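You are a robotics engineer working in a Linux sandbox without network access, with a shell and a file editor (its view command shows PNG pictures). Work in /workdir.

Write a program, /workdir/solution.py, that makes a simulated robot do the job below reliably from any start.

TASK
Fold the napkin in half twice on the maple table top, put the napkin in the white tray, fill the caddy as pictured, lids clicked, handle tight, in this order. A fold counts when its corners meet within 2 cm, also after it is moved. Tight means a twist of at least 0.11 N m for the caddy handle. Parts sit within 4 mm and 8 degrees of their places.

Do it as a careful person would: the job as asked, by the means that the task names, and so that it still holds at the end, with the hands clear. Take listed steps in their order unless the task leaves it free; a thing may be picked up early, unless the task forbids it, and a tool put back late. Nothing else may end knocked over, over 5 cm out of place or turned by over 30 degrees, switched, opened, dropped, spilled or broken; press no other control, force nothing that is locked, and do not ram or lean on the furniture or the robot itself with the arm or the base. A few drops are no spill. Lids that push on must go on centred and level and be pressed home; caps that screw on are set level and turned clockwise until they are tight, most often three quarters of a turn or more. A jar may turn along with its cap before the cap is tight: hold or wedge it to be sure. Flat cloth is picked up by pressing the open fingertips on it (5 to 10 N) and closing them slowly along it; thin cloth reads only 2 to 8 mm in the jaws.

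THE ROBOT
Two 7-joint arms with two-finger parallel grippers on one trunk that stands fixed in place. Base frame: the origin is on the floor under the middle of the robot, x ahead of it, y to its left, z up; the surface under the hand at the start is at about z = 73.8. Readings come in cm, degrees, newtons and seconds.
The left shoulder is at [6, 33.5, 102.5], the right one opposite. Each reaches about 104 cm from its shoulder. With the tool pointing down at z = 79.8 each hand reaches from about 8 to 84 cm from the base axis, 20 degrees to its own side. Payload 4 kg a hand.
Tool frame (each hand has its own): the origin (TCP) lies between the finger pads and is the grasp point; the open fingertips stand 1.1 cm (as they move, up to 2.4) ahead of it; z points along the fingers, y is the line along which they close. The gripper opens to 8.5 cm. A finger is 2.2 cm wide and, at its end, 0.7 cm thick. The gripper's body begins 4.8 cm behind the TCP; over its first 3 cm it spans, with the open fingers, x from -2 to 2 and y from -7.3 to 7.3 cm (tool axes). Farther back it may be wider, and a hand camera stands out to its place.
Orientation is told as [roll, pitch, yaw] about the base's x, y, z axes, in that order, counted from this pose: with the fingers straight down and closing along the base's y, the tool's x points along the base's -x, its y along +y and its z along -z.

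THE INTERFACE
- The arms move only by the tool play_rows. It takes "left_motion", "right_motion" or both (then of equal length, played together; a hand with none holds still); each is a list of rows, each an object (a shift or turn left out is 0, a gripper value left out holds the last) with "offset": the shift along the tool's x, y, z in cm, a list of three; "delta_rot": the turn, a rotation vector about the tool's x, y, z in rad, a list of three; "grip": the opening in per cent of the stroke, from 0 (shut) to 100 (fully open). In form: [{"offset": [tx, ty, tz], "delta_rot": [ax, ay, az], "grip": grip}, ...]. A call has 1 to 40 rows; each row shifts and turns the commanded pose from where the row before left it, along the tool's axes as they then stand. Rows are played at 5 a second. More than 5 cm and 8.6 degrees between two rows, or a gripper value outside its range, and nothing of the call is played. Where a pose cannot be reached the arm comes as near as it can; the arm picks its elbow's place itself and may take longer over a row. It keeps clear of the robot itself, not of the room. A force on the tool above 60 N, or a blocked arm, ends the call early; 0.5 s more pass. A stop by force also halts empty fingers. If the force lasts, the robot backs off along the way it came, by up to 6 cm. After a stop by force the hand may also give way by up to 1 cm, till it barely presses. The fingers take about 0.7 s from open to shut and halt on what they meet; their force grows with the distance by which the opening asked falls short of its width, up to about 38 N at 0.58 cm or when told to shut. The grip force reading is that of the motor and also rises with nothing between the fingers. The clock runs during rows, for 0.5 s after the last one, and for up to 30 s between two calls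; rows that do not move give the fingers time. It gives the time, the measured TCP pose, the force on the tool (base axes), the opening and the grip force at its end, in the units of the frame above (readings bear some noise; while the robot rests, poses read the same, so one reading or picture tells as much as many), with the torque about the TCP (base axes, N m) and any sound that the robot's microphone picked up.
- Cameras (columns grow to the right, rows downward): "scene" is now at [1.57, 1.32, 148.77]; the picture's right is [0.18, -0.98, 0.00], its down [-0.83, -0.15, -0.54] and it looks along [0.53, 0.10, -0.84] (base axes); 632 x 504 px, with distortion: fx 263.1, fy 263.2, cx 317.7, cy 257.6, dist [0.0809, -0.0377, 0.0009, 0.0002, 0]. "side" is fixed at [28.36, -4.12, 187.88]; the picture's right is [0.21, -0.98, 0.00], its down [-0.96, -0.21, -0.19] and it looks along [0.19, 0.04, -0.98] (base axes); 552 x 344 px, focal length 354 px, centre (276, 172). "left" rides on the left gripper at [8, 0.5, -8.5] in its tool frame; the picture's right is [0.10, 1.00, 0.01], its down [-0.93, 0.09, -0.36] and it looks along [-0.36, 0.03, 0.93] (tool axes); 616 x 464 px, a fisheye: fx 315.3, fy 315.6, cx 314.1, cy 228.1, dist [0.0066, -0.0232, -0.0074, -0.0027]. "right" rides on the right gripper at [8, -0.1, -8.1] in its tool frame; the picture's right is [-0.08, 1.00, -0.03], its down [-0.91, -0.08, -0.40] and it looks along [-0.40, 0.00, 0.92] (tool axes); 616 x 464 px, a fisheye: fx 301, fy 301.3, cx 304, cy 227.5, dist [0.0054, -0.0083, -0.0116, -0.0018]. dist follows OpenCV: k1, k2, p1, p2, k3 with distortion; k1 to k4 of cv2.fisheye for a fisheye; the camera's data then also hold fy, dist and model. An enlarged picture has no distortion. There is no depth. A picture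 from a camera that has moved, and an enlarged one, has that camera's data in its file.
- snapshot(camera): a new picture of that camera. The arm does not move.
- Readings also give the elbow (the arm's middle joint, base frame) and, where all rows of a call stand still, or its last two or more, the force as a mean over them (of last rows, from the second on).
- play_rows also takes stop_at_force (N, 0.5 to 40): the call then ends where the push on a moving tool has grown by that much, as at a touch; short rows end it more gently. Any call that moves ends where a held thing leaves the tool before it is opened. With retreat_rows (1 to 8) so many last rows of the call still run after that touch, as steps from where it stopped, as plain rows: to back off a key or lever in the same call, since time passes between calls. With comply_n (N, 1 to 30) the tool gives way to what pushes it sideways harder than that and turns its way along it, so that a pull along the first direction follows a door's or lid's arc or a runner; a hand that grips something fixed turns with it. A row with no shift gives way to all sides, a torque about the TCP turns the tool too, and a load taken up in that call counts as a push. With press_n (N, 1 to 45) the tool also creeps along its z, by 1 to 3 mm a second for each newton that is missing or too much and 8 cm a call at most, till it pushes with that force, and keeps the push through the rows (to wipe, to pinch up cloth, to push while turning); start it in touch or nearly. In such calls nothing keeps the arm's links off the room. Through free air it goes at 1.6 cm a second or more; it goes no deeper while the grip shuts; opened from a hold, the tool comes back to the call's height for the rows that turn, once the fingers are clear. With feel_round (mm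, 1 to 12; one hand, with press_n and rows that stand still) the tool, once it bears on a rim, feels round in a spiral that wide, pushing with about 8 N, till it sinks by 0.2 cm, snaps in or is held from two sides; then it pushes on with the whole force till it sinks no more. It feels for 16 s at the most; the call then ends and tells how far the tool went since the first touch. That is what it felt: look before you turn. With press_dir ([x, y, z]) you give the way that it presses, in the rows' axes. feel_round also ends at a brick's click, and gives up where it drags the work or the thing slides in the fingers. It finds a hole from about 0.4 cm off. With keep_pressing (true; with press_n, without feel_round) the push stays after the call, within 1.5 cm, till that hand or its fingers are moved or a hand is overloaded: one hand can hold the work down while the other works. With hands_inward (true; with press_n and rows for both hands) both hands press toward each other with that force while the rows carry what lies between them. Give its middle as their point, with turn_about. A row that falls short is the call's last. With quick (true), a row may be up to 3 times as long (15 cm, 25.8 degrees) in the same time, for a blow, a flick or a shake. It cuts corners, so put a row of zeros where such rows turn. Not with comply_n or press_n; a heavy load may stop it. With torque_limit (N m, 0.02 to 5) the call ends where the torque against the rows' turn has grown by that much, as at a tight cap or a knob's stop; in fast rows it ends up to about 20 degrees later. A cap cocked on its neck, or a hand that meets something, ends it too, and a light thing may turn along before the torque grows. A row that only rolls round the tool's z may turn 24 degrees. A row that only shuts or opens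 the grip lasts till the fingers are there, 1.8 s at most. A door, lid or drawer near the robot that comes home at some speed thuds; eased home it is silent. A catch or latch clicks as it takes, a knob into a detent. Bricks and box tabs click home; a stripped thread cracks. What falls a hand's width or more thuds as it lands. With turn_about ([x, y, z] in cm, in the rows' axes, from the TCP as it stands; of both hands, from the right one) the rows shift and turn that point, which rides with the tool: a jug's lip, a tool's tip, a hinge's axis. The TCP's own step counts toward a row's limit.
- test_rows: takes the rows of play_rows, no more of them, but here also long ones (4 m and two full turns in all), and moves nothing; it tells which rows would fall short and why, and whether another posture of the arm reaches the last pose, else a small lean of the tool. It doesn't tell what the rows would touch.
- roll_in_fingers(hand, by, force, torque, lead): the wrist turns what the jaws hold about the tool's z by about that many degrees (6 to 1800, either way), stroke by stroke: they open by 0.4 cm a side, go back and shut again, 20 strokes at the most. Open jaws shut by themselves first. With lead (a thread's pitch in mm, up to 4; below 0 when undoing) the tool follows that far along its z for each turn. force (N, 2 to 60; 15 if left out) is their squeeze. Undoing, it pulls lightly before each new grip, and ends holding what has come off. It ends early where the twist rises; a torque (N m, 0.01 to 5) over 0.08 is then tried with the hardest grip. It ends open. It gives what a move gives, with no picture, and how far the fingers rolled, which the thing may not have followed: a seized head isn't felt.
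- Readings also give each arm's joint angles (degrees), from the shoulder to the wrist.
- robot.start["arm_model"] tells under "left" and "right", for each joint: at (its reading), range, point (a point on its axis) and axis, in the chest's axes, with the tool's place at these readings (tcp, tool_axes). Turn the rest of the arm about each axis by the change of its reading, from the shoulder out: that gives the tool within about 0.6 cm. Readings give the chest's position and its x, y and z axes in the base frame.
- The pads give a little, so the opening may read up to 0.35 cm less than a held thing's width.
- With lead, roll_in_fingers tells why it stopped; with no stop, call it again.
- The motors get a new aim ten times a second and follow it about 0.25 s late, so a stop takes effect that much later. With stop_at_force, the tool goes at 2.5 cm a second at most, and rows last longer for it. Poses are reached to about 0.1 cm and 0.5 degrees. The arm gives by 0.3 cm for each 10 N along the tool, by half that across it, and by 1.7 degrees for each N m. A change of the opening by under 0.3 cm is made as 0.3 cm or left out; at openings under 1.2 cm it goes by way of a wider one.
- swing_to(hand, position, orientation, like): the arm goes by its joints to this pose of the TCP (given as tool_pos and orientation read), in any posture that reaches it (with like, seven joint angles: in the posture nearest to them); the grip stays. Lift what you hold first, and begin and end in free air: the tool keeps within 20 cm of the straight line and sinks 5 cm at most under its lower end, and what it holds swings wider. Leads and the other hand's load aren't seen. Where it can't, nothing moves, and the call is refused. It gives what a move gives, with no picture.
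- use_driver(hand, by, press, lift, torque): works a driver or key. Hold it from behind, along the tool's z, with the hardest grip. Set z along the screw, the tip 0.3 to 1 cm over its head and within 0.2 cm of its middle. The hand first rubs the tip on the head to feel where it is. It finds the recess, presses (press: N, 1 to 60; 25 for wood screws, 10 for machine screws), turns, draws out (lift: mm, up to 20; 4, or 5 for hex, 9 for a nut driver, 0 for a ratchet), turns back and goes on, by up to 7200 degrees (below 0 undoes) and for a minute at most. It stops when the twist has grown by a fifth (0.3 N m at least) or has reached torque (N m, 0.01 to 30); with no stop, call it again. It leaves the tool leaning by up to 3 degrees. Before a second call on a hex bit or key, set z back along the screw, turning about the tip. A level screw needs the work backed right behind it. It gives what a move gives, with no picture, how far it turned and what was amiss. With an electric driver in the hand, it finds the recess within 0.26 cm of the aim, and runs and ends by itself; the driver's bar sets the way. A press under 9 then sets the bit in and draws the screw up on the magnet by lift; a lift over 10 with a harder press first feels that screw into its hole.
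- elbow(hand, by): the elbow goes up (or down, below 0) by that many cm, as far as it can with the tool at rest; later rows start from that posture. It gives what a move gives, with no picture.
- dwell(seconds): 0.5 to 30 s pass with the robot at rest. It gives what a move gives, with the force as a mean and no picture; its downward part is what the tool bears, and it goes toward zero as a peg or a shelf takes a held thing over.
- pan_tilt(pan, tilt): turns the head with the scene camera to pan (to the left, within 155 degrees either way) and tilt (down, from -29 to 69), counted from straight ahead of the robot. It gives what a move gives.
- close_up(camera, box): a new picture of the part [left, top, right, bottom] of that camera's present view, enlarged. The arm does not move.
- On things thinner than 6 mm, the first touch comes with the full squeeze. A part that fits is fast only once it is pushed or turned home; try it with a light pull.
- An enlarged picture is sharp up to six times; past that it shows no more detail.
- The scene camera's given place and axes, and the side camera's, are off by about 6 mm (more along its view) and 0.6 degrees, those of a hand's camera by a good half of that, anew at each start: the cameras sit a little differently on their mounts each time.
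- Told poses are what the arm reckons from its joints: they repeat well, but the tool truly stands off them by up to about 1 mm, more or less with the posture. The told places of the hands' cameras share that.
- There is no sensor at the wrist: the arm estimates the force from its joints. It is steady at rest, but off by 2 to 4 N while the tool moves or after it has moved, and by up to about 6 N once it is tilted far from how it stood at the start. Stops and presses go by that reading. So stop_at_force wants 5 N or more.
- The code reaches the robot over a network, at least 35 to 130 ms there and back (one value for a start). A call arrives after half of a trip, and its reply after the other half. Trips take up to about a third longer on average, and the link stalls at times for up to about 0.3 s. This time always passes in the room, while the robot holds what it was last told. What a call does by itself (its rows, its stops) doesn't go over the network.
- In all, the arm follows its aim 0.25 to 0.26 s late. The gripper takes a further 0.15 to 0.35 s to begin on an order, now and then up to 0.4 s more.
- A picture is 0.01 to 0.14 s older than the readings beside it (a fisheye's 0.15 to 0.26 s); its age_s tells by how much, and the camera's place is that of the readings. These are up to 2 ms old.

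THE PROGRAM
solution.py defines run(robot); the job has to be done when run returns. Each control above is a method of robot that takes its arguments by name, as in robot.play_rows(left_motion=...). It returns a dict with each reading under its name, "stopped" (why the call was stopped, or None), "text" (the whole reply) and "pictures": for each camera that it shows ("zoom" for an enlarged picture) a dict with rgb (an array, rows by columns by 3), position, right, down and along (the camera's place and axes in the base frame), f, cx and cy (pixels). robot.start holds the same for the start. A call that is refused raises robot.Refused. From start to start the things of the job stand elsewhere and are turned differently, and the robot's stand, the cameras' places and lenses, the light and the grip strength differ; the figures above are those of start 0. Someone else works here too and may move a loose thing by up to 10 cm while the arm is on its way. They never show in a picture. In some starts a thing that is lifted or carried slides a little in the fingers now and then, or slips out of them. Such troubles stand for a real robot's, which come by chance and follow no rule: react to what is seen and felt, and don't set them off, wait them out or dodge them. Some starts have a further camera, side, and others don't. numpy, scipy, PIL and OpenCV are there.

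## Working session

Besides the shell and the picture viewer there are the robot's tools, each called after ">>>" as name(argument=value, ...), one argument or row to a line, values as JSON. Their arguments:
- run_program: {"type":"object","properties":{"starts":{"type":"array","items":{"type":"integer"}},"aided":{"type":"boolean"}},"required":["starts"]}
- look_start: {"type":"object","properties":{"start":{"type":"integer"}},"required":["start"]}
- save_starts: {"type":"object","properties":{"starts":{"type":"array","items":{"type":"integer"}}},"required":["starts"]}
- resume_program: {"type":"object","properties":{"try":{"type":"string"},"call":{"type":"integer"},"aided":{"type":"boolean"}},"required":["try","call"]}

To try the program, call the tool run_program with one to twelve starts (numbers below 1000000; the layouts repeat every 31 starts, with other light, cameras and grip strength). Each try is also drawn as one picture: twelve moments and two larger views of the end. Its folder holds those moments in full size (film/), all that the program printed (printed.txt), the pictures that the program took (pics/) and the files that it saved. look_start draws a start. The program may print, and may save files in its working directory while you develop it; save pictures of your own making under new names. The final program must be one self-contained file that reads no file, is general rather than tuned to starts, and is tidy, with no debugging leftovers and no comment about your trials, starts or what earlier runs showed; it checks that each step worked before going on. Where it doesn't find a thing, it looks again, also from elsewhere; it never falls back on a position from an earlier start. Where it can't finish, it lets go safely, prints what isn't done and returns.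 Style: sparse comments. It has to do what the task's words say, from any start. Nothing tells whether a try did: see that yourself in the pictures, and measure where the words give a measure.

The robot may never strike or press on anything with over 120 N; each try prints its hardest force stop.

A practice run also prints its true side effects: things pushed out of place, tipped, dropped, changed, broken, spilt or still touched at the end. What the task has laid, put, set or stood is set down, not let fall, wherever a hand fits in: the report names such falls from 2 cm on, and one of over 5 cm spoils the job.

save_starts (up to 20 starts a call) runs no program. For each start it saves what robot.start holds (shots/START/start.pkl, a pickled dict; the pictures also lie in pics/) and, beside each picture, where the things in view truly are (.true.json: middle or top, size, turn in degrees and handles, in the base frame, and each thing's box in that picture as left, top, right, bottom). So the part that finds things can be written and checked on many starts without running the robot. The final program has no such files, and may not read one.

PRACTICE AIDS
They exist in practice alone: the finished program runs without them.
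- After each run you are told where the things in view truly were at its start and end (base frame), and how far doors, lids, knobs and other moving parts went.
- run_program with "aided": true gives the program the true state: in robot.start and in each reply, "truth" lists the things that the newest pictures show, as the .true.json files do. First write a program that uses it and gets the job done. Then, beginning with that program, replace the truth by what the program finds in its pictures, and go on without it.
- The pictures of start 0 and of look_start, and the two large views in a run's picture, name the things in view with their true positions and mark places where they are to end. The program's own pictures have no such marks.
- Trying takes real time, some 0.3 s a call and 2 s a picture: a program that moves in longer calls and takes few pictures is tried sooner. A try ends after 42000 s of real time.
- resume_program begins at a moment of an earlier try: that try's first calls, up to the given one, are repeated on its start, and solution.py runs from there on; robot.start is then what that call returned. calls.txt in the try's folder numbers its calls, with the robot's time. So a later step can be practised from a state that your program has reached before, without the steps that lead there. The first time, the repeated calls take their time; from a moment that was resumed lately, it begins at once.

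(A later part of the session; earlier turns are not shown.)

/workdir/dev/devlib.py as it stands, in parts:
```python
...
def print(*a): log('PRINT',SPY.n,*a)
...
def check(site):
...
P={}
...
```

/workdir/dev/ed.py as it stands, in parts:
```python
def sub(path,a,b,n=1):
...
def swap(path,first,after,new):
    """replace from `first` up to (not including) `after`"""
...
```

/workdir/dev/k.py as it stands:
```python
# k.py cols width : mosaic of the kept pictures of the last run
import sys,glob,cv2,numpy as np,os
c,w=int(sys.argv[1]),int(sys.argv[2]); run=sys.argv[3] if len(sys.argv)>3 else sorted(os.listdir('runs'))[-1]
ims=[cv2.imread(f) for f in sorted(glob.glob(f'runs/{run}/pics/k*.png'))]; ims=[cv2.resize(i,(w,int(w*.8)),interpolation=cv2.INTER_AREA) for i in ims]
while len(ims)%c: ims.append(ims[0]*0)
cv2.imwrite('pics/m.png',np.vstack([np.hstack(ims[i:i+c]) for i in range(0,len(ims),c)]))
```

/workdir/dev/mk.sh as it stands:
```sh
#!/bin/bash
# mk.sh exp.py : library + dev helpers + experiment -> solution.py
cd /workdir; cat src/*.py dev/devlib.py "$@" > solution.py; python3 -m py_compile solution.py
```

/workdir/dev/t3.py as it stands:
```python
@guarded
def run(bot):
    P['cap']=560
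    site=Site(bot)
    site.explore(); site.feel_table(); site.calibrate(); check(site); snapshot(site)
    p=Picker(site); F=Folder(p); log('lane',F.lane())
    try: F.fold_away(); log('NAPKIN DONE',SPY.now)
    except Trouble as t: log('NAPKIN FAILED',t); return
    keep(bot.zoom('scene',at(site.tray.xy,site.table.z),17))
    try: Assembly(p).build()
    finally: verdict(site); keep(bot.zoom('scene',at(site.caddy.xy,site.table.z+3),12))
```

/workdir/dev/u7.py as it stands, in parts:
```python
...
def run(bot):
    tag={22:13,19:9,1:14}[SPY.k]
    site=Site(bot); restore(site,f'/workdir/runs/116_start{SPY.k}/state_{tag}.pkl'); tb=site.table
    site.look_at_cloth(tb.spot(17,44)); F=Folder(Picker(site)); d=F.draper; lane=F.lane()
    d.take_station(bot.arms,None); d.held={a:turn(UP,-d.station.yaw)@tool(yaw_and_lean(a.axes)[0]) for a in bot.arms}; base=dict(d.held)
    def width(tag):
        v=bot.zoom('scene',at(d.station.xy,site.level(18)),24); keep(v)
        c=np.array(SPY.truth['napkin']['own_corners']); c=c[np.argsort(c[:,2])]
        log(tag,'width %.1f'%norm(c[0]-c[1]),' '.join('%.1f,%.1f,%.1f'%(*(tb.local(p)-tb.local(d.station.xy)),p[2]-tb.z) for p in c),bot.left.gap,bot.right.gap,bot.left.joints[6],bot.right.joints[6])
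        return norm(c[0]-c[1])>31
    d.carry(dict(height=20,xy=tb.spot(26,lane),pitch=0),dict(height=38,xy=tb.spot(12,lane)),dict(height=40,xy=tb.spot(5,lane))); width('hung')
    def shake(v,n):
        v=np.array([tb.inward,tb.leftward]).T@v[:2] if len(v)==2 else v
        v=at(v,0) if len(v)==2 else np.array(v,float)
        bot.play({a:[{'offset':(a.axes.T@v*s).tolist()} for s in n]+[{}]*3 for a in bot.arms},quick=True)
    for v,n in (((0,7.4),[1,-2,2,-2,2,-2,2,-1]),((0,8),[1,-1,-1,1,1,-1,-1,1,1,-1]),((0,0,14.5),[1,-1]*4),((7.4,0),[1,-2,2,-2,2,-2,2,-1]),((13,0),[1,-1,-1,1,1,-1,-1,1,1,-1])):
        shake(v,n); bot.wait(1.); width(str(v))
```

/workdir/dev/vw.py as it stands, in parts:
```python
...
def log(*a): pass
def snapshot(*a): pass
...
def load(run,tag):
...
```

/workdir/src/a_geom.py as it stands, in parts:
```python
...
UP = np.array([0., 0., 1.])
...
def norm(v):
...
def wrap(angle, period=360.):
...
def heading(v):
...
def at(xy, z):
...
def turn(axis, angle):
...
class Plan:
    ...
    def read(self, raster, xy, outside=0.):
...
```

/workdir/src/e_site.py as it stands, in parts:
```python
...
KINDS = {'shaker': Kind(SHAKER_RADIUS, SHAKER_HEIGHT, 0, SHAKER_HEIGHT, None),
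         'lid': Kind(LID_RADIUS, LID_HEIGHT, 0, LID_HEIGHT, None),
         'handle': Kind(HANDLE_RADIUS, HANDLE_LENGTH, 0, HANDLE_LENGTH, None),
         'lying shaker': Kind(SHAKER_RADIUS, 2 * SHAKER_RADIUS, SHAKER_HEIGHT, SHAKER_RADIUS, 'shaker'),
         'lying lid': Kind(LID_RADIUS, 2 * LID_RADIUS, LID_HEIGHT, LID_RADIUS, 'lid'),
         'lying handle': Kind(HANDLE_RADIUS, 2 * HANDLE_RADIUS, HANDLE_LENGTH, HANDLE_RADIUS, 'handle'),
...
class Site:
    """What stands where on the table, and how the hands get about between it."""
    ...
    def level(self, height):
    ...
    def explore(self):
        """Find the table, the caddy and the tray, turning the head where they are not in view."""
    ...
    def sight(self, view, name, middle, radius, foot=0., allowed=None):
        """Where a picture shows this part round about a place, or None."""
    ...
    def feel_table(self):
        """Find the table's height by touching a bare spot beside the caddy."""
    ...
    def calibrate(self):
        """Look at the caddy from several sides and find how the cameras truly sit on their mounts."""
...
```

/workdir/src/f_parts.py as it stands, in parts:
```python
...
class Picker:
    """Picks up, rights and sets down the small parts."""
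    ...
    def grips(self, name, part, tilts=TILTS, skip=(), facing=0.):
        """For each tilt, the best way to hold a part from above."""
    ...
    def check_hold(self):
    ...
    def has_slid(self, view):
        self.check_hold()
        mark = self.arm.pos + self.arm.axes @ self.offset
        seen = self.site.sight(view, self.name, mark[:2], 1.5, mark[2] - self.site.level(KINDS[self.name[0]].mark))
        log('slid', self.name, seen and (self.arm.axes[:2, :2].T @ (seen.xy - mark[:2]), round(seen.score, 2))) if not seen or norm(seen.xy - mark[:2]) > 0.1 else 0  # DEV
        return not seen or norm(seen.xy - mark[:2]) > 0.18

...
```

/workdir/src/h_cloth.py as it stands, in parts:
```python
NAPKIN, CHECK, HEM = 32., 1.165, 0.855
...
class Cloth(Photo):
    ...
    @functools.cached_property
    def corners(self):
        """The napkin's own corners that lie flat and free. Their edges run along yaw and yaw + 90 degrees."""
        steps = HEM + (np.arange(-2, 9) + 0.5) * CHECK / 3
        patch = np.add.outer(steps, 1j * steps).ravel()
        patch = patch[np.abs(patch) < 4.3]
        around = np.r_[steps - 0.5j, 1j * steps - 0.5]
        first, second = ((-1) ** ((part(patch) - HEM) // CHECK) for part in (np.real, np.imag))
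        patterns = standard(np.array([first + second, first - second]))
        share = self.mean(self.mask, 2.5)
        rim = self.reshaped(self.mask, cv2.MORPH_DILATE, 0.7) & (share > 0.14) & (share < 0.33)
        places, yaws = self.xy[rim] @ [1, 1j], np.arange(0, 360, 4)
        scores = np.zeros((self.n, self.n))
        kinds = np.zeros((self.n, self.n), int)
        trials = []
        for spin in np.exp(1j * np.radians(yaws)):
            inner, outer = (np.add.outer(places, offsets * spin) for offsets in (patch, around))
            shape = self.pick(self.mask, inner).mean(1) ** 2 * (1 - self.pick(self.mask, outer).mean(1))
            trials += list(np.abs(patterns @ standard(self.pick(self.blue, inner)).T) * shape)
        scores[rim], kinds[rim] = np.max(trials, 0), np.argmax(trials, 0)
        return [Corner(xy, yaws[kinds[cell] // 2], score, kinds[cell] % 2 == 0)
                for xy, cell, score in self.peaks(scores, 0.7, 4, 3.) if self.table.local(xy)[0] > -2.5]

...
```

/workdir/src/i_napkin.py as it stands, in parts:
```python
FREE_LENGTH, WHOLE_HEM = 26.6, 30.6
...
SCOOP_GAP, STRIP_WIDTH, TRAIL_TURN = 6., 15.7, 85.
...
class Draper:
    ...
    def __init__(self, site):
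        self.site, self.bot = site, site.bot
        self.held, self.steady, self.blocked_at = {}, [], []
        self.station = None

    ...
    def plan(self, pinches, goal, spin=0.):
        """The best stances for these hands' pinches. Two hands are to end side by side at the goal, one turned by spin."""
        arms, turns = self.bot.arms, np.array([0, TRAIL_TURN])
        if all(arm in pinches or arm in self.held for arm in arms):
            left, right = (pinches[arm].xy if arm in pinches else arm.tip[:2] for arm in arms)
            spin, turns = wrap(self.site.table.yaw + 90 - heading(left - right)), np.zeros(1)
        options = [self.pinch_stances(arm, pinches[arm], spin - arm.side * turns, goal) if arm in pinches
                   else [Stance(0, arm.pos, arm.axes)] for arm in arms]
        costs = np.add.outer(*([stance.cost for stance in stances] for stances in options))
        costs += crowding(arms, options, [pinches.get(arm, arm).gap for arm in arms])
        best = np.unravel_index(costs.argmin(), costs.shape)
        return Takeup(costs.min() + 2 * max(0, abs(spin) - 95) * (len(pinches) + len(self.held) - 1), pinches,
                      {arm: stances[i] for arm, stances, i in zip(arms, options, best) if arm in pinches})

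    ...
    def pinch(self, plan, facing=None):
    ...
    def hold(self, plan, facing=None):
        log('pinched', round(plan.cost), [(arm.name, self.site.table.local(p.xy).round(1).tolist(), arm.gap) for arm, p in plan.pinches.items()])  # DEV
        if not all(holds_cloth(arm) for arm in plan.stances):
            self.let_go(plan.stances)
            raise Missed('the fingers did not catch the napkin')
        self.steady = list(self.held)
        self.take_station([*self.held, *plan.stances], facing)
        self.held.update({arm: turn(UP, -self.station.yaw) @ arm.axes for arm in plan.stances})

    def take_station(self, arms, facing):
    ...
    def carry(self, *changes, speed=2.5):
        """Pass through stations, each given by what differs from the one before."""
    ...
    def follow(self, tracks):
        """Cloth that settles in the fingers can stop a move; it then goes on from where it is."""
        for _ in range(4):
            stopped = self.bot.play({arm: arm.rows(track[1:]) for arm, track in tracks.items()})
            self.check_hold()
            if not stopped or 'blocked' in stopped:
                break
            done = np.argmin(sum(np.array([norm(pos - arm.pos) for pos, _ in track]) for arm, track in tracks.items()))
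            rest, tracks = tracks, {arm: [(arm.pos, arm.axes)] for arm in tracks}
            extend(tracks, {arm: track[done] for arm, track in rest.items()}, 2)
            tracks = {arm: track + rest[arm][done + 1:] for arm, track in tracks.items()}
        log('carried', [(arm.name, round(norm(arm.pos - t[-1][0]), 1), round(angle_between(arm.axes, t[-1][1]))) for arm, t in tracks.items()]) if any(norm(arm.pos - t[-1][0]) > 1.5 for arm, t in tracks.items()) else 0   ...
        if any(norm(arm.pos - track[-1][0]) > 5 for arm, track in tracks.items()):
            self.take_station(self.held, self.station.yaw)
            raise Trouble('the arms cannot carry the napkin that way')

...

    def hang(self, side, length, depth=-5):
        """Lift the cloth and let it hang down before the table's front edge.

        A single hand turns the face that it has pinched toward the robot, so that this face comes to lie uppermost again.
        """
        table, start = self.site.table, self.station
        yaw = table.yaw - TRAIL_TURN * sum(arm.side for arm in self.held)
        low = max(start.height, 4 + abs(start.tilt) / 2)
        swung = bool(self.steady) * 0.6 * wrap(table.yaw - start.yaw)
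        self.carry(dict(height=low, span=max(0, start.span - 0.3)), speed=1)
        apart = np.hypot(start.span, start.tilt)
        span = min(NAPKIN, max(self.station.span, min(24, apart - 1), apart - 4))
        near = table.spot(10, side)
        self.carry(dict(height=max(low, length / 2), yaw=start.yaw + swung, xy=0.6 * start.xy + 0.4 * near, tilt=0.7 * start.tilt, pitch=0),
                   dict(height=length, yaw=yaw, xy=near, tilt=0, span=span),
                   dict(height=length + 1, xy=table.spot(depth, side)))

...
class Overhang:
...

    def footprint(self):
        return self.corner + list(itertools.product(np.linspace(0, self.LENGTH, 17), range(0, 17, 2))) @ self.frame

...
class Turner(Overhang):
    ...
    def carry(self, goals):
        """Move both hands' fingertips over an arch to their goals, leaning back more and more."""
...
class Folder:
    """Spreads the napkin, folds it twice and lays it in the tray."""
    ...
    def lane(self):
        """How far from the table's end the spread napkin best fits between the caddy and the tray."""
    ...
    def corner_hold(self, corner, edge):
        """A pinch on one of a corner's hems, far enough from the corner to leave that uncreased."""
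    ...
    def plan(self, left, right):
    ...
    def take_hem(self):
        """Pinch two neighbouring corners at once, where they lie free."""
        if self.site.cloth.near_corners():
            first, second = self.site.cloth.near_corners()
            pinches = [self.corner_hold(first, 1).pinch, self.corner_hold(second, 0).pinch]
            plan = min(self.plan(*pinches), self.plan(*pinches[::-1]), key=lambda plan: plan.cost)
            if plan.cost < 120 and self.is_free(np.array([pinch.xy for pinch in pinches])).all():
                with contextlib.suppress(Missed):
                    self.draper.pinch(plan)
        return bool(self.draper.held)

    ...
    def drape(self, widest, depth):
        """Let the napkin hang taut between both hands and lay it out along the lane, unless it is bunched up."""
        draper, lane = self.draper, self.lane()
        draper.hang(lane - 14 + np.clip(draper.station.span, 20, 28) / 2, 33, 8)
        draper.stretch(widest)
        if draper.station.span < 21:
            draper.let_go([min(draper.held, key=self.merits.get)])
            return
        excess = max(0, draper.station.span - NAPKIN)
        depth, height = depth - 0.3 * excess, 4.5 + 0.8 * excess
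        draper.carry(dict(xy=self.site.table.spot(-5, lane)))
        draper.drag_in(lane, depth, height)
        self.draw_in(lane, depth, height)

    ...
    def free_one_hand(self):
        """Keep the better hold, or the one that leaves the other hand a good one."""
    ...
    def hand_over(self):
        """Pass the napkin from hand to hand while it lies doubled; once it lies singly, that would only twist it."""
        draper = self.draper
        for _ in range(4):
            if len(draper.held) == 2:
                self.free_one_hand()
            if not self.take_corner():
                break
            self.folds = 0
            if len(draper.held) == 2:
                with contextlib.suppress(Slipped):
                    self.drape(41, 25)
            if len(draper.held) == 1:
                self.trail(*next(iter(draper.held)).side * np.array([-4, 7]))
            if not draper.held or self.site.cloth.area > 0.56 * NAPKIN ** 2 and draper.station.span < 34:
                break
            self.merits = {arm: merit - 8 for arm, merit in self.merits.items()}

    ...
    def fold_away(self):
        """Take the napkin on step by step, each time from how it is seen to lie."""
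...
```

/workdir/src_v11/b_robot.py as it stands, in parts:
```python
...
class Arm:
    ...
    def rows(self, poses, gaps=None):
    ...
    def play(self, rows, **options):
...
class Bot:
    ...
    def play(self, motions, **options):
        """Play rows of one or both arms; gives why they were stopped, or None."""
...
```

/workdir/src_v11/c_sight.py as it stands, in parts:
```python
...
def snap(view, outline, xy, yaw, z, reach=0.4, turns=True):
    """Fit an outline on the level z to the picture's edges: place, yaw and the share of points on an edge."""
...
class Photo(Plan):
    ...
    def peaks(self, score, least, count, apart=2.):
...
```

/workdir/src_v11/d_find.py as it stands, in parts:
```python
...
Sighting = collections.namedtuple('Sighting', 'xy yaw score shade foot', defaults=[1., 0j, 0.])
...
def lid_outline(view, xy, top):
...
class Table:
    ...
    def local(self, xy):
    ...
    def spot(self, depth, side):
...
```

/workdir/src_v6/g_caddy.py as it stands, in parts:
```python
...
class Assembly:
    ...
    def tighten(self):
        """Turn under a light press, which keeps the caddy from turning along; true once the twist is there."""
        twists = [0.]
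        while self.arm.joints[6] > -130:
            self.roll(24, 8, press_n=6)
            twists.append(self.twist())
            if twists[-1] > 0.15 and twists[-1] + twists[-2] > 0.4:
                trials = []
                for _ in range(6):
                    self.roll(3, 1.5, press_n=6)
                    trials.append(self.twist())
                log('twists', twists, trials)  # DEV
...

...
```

>>> resume_program(
  try="116_start19",
  call=128,
  aided=true,
)

```text
start 19: the program ran to its end; ended at 315 s after 24 calls; force stops 0; side effects: ws napkin is still touched; picture: runs/118_start19/film.png
truly, at the start (base frame, cm): napkin middle [70.9, 3.8, 75.0], its own corners [[67.7, 14.3, 73.1], [67.5, 6.3, 73.1], [66.0, -1.9, 76.1], [66.6, 7.0, 73.1]], 22% lying open; maple table top top [84.7, 39.8, 73.1], turned -94.0 degrees; tray top [69.4, 33.7, 73.5], turned -78.0 degrees; sprinkle caddy middle [75.4, -19.9, 74.9], turned -97.0 degrees; pink sprinkle shaker middle [70.1, -40.0, 76.1], turned 92.0 degrees; blue sprinkle shaker middle [60.2, -25.9, 76.1], turned -126.0 degrees; yellow sprinkle shaker middle [82.4, -38.8, 76.1], turned -117.0 degrees; purple sprinkle shaker middle [66.1, -35.7, 76.1], turned -124.0 degrees; pink shaker lid middle [50.4, -16.9, 73.8], turned 169.0 degrees; blue shaker lid middle [56.4, -34.6, 73.8], turned 111.0 degrees; yellow shaker lid middle [75.4, -30.2, 73.8], turned 133.0 degrees; purple shaker lid middle [63.3, -0.3, 73.8], turned 169.0 degrees; caddy handle middle [62.9, -14.0, 74.5], turned -71.0 degrees; white tray middle [69.4, 33.7, 74.1], turned -78.0 degrees
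truly, at the end (base frame, cm): napkin middle [52.5, 1.9, 94.1], its own corners [[52.2, 2.1, 85.5], [54.0, -0.2, 112.8], [45.0, -1.4, 87.8], [56.0, 2.0, 73.9]], 15% lying open; maple table top top [84.7, 39.8, 73.1], turned -94.0 degrees; tray top [69.4, 33.7, 73.5], turned -78.0 degrees; sprinkle caddy middle [75.4, -19.9, 74.9], turned -97.0 degrees; pink sprinkle shaker middle [69.4, -40.9, 76.1], turned 90.0 degrees; blue sprinkle shaker middle [60.2, -25.9, 76.1], turned -126.0 degrees; yellow sprinkle shaker middle [82.4, -38.8, 76.1], turned -117.0 degrees; purple sprinkle shaker middle [66.1, -35.7, 76.1], turned -124.0 degrees; pink shaker lid middle [52.6, -28.0, 73.8], turned 155.0 degrees; blue shaker lid middle [56.4, -34.6, 73.8], turned 111.0 degrees; yellow shaker lid middle [75.4, -30.2, 73.8], turned 133.0 degrees; purple shaker lid middle [61.4, -31.6, 73.8], turned -166.0 degrees; caddy handle middle [74.3, -36.2, 74.4], turned 56.0 degrees
```

```bash
cd /workdir && grep -v '^  #' runs/$(ls runs | tail -1)/log.txt | cut -c1-200; grep -B1 quick runs/$(ls runs | tail -1)/log.txt | cut -c1-90; python3 dev/k.py 6 260
```

```text
place Turner left 53 21
place Tower left 49 114
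stretched 28.7 -> 32.1 pull -1.4 5
hung width 12.2 1.8,-14.0,-0.0 -1.7,-16.4,11.4 -10.1,-20.0,14.4 0.6,-16.9,38.5 0.0 0.16 -42.8 128.4
(0, 7.4) width 12.5 1.2,-11.0,-0.0 -2.5,-15.3,11.1 -9.3,-19.2,13.9 0.6,-16.9,38.5 0.0 0.2 -43.0 129.7
(0, 14) width 11.8 2.3,-2.7,-0.0 -1.5,-2.8,11.2 -8.5,-6.4,13.5 0.7,-4.7,38.5 0.0 0.2 -25.9 130.3
(0, 0, 14.5) width 12.3 2.6,-2.5,1.0 -1.4,-2.8,12.6 -8.2,-6.9,14.9 0.7,-4.8,39.9 0.0 0.2 -28.0 132.3
(7.4, 0) width 12.1 2.9,-2.8,1.0 -0.7,-2.8,12.5 -7.9,-6.5,14.8 1.0,-5.0,39.8 0.0 0.2 -29.4 134.0
(13, 0) width 12.2 3.3,-2.6,0.8 -0.5,-2.8,12.4 -7.5,-6.8,14.7 1.4,-5.0,39.7 0.0 0.2 -28.4 134.2
hung width 12.2 1.8,-14.0,-0.0 -1.7,-16.4,11.4 -10.1,-20.0,14.4 0.6,-16.9,38.5 0.0 0.16 -4
  #138 play_rows {'quick': True} r20.5 t297.6 L [53.98, 20.82, 115.54] [-0.2, 0.3, -149.6]
--
(0, 7.4) width 12.5 1.2,-11.0,-0.0 -2.5,-15.3,11.1 -9.3,-19.2,13.9 0.6,-16.9,38.5 0.0 0.2 
  #141 play_rows {'quick': True} r11.3 t302.5 L [54.91, 34.82, 115.49] [-0.2, 0.2, -149.6]
--
(0, 14) width 11.8 2.3,-2.7,-0.0 -1.5,-2.8,11.2 -8.5,-6.4,13.5 0.7,-4.7,38.5 0.0 0.2 -25.9
  #144 play_rows {'quick': True} r8.9 t306.7 L [54.95, 34.8, 122.69] [-0.2, 0.3, -149.6] F
--
(0, 0, 14.5) width 12.3 2.6,-2.5,1.0 -1.4,-2.8,12.6 -8.2,-6.9,14.9 0.7,-4.8,39.9 0.0 0.2 -
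  #147 play_rows {'quick': True} r5.3 t309.9 L [55.61, 34.73, 122.65] [0.2, 1.0, -149.6] F
--
(7.4, 0) width 12.1 2.9,-2.8,1.0 -0.7,-2.8,12.5 -7.9,-6.5,14.8 1.0,-5.0,39.8 0.0 0.2 -29.4
  #150 play_rows {'quick': True} r4.7 t313.0 L [56.1, 34.74, 122.55] [0.1, 1.0, -149.6] F[
```

View /workdir/pics/m.png

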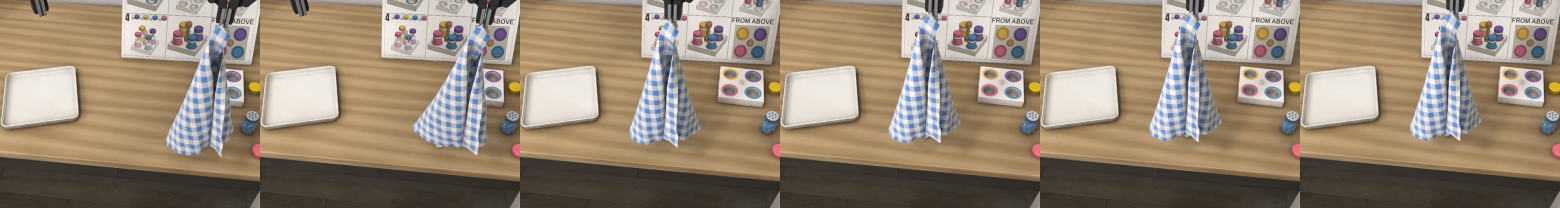

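```bash
cd /workdir && sed -i 's/ d.stretch(32);//; s/\[1,-1,-1,1,1,-1,-1,1,1,-1\]/[0.5,-1,1,-1,1,-1,1,-1,0.5]/; s/((0,14),\[0.5,-1,1,-1,1,-1,1,-1,0.5\])/((0,8),[1,-1,-1,1,1,-1,-1,1,1,-1])/' dev/u7.py && tail -3 dev/u7.py && dev/mk.sh dev/u7.py
```

```text
        bot.play({a:[{'offset':(a.axes.T@v*s).tolist()} for s in n]+[{}]*3 for a in bot.arms},quick=True)
    for v,n in (((0,7.4),[1,-2,2,-2,2,-2,2,-1]),((0,8),[1,-1,-1,1,1,-1,-1,1,1,-1]),((0,0,14.5),[1,-1]*4),((7.4,0),[1,-2,2,-2,2,-2,2,-1]),((13,0),[1,-1,-1,1,1,-1,-1,1,1,-1])):
        shake(v,n); bot.wait(1.); width(str(v))
```

>>> resume_program(
  try="116_start19",
  call=128,
  aided=true,
)

```text
start 19: the program ran to its end; ended at 314 s after 19 calls; force stops 0; side effects: ws napkin is still touched; picture: runs/119_start19/film.png
truly, at the start (base frame, cm): napkin middle [70.9, 3.8, 75.0], its own corners [[67.7, 14.3, 73.1], [67.5, 6.3, 73.1], [66.0, -1.9, 76.1], [66.6, 7.0, 73.1]], 22% lying open; maple table top top [84.7, 39.8, 73.1], turned -94.0 degrees; tray top [69.4, 33.7, 73.5], turned -78.0 degrees; sprinkle caddy middle [75.4, -19.9, 74.9], turned -97.0 degrees; pink sprinkle shaker middle [70.1, -40.0, 76.1], turned 92.0 degrees; blue sprinkle shaker middle [60.2, -25.9, 76.1], turned -126.0 degrees; yellow sprinkle shaker middle [82.4, -38.8, 76.1], turned -117.0 degrees; purple sprinkle shaker middle [66.1, -35.7, 76.1], turned -124.0 degrees; pink shaker lid middle [50.4, -16.9, 73.8], turned 169.0 degrees; blue shaker lid middle [56.4, -34.6, 73.8], turned 111.0 degrees; yellow shaker lid middle [75.4, -30.2, 73.8], turned 133.0 degrees; purple shaker lid middle [63.3, -0.3, 73.8], turned 169.0 degrees; caddy handle middle [62.9, -14.0, 74.5], turned -71.0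 degrees; white tray middle [69.4, 33.7, 74.1], turned -78.0 degrees
truly, at the end (base frame, cm): napkin middle [53.5, 2.3, 106.9], its own corners [[53.5, -12.1, 90.9], [55.5, -12.5, 117.1], [52.9, 15.4, 120.0], [56.7, 17.3, 92.2]], 10% lying open; maple table top top [84.7, 39.8, 73.1], turned -94.0 degrees; tray top [69.4, 33.7, 73.5], turned -78.0 degrees; sprinkle caddy middle [75.4, -19.9, 74.9], turned -97.0 degrees; pink sprinkle shaker middle [69.4, -40.9, 76.1], turned 90.0 degrees; blue sprinkle shaker middle [60.2, -25.9, 76.1], turned -126.0 degrees; yellow sprinkle shaker middle [82.4, -38.8, 76.1], turned -117.0 degrees; purple sprinkle shaker middle [66.1, -35.7, 76.1], turned -124.0 degrees; pink shaker lid middle [52.6, -28.0, 73.8], turned 155.0 degrees; blue shaker lid middle [56.4, -34.6, 73.8], turned 111.0 degrees; yellow shaker lid middle [75.4, -30.2, 73.8], turned 133.0 degrees; purple shaker lid middle [61.4, -31.6, 73.8], turned -166.0 degrees; caddy handle middle [74.3, -36.2, 74.4], turned 56.0 degrees
```

```bash
cd /workdir && grep -v '^  #' runs/$(ls runs | tail -1)/log.txt | cut -c1-200; python3 dev/k.py 6 260
```

```text
place Turner left 53 21
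place Tower left 49 114
hung width 26.0 -3.2,-12.3,12.5 -1.8,13.6,12.9 0.6,-15.1,38.5 -2.0,12.1,40.7 0.2 0.2 -46.7 128.3
(0, 7.4) width 27.7 0.9,-14.5,12.8 1.4,13.2,12.8 0.6,-15.3,38.7 -2.0,12.1,40.7 0.2 0.2 -47.1 128.6
(0, 8) width 29.3 -0.7,-15.8,12.7 1.2,13.4,12.8 0.6,-15.4,38.7 -2.0,12.2,40.8 0.2 0.2 -47.1 128.3
(0, 0, 14.5) width 29.7 -1.4,-15.1,17.9 1.6,14.4,19.3 0.6,-15.4,44.0 -2.0,12.2,47.2 0.2 0.2 -48.6 137.0
(7.4, 0) width 29.6 1.2,-15.3,18.0 2.4,14.3,19.2 3.1,-15.5,44.1 -1.2,12.1,47.1 0.2 0.2 -49.4 142.1
(13, 0) width 29.6 1.8,-15.2,17.8 2.9,14.3,19.1 3.8,-15.5,44.0 -0.7,12.2,46.9 0.24 0.2 -48.2 145.3
```

View /workdir/pics/m.png

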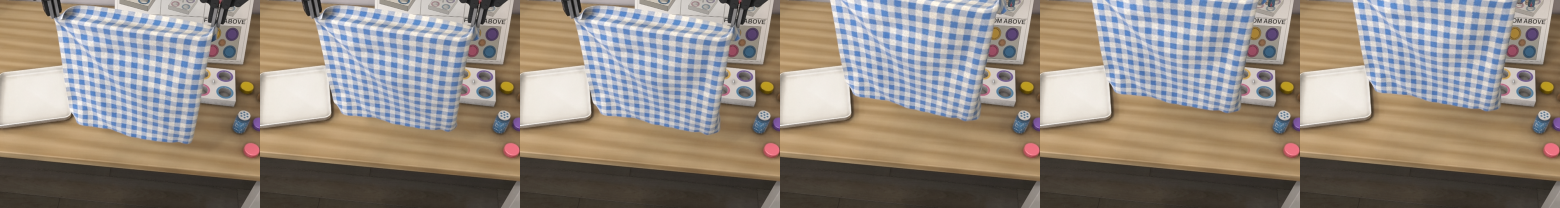

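```bash
cd /workdir && cp -r src src_v12 && python3 - <<'E'
exec(open('dev/ed.py').read())
# lid check by outline
sub('f',"""        seen = self.site.sight(view, self.name, mark[:2], 1.5, mark[2] - self.site.level(KINDS[self.name[0]].mark))
""","""        if self.name[0] == 'lid':
            seen = Sighting(*snap(view, lid_outline(view, mark[:2], mark[2]), mark[:2], 0, mark[2], turns=False))
        else:
            seen = self.site.sight(view, self.name, mark[:2], 1.5, mark[2] - self.site.level(KINDS[self.name[0]].mark))
""")
sub('f',"return not seen or norm(seen.xy - mark[:2]) > 0.18","return not seen or seen.score < 0.3 or norm(seen.xy - mark[:2]) > 0.18")
# faint corners
sub('h','''    def corners(self):
        """The napkin's own corners that lie flat and free. Their edges run along yaw and yaw + 90 degrees."""''','''    def likely_corners(self):
        """Places that look like the napkin's own corners. Their edges run along yaw and yaw + 90 degrees."""''')
swap('h',"                for xy, cell, score in self.peaks(scores, 0.7, 4, 3.)","    def footprint(self)",'''                for xy, cell, score in self.peaks(scores, 0.55, 6, 3.) if self.table.local(xy)[0] > -2.5]

    @property
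    def corners(self):
        """The corners that lie flat and free."""
        return [corner for corner in self.likely_corners if corner.score > 0.7]

    def near_corners(self):
        """The two corners of a whole hem that lies stretched out nearest to the robot, or none."""
        def is_hem(a, b):
            length, course = norm(a.xy - b.xy), heading(b.xy - a.xy)
            askew = max(abs(wrap(course - a.yaw)), abs(wrap(course + 90 - b.yaw)))
            if NAPKIN - 0.9 < length < NAPKIN + 1.5 and askew < 12:
                return a.score + b.score > 1.35
            return a.plain != b.plain and 22 < length < NAPKIN + 1.5 and askew < 30 and min(a.score, b.score) > 0.7

        pairs = [pair for pair in itertools.permutations(self.likely_corners, 2) if is_hem(*pair)]
        return min(pairs, key=lambda pair: self.table.local(pair[0].xy + pair[1].xy)[0], default=())

''')
# steady hand turns with the hem
sub('i',"self.held, self.steady, self.blocked_at = {}, [], []","self.held, self.grips, self.steady, self.blocked_at = {}, {}, [], []")
sub('i',"""        self.held.update({arm: turn(UP, -self.station.yaw) @ arm.axes for arm in plan.stances})
""","""        is_hem = np.hypot(self.station.span, self.station.tilt) < NAPKIN + 2
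        self.held = {arm: turn(UP, 45 * arm.side * is_hem) @ self.grips[arm] for arm in self.steady}
        for arm in plan.stances:
            self.held[arm] = turn(UP, -self.station.yaw) @ arm.axes
            self.grips[arm] = turn(UP, -(self.station.yaw + 45 * arm.side if facing is None else facing)) @ arm.axes
""")
sub('i',"arms, turns = self.bot.arms, np.array([0, TRAIL_TURN])","arms, turns = self.bot.arms, np.array([-45, TRAIL_TURN])")
sub('i',"    def hang(self, side, length, depth=-5):",'''    def shake(self):
        """Swing the hanging cloth from side to side, which throws open its turned edges."""
        swings = 8 * np.sin(np.arange(1, 17) * np.pi / 2)
        path = np.outer([*swings, 0, 0, 0], at(self.site.table.leftward, 0))
        self.bot.play({arm: arm.rows([(arm.pos + step, arm.axes) for step in path]) for arm in self.held}, quick=True)
        self.check_hold()

    def hang(self, side, length, depth=-5):''')
sub('i',"""        excess = max(0, draper.station.span - NAPKIN)
""","""        if draper.station.span < WHOLE_HEM:
            draper.carry(dict(xy=self.site.table.spot(3, lane), height=41, span=draper.station.span - 0.3))
            draper.shake()
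        excess = max(0, draper.station.span - NAPKIN)
""")
sub('i',"""        for _ in range(4):
            if len(draper.held) == 2:
                self.free_one_hand()""","""        for _ in range(6):
            if len(draper.held) == 2:
                self.free_one_hand()""")
sub('i',"if not draper.held or self.site.cloth.area > 0.56 * NAPKIN ** 2 and draper.station.span < 34:","if not draper.held or self.site.cloth.area > 0.56 * NAPKIN ** 2 and 0 < draper.station.span < 34:")
sub('i',"""            pinches = [self.corner_hold(first, 1).pinch, self.corner_hold(second, 0).pinch]
""","""            pinches = [self.corner_hold(corner, edge).pinch._replace(force=15 + 2 * self.hems_taken)
                       for corner, edge in ((first, 1), (second, 0))]
""")
E
cat > dev/t6.py <<'E'
class Flat(Exception): pass
@guarded
def run(bot):
    P['cap']=330
    site=Site(bot)
    site.explore(); site.feel_table(); site.calibrate(); check(site); snapshot(site)
    p=Picker(site); F=Folder(p); log('lane',F.lane())
    def stop(l): raise Flat
    F.fold_once=stop
    try: F.fold_away()
    except Flat: log('FLAT',SPY.now)
    except Trouble as t: log('TROUBLE',t)
E
python3 - <<'E'
exec(open('/workdir/dev/vw.py').read())
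for r,t in (('116_start19',18),('116_start19',10),('116_start1',15),('116_start1',17),('116_start22',14)):
    site,tr=load(r,t); print(r,t,[(site.table.local(c.xy).round(1).tolist(),round(c.score,2)) for c in site.cloth.near_corners()])
E
dev/mk.sh dev/t3.py
```

```text
116_start19 18 [([5.4, 61.3], 0.92), ([5.5, 29.0], 0.68)]
116_start19 10 [([39.6, 55.9], 0.85), ([8.8, 64.4], 0.88)]
116_start1 15 [([5.8, 54.1], 0.85), ([0.9, 26.9], 0.89)]
116_start1 17 []
116_start22 14 []
```

```bash
cd /workdir && sed -i "s/P\['cap'\]=560/P['cap']=700/" dev/t3.py && dev/mk.sh dev/t3.py && grep -c 'def shake' solution.py
```

```text
1
```

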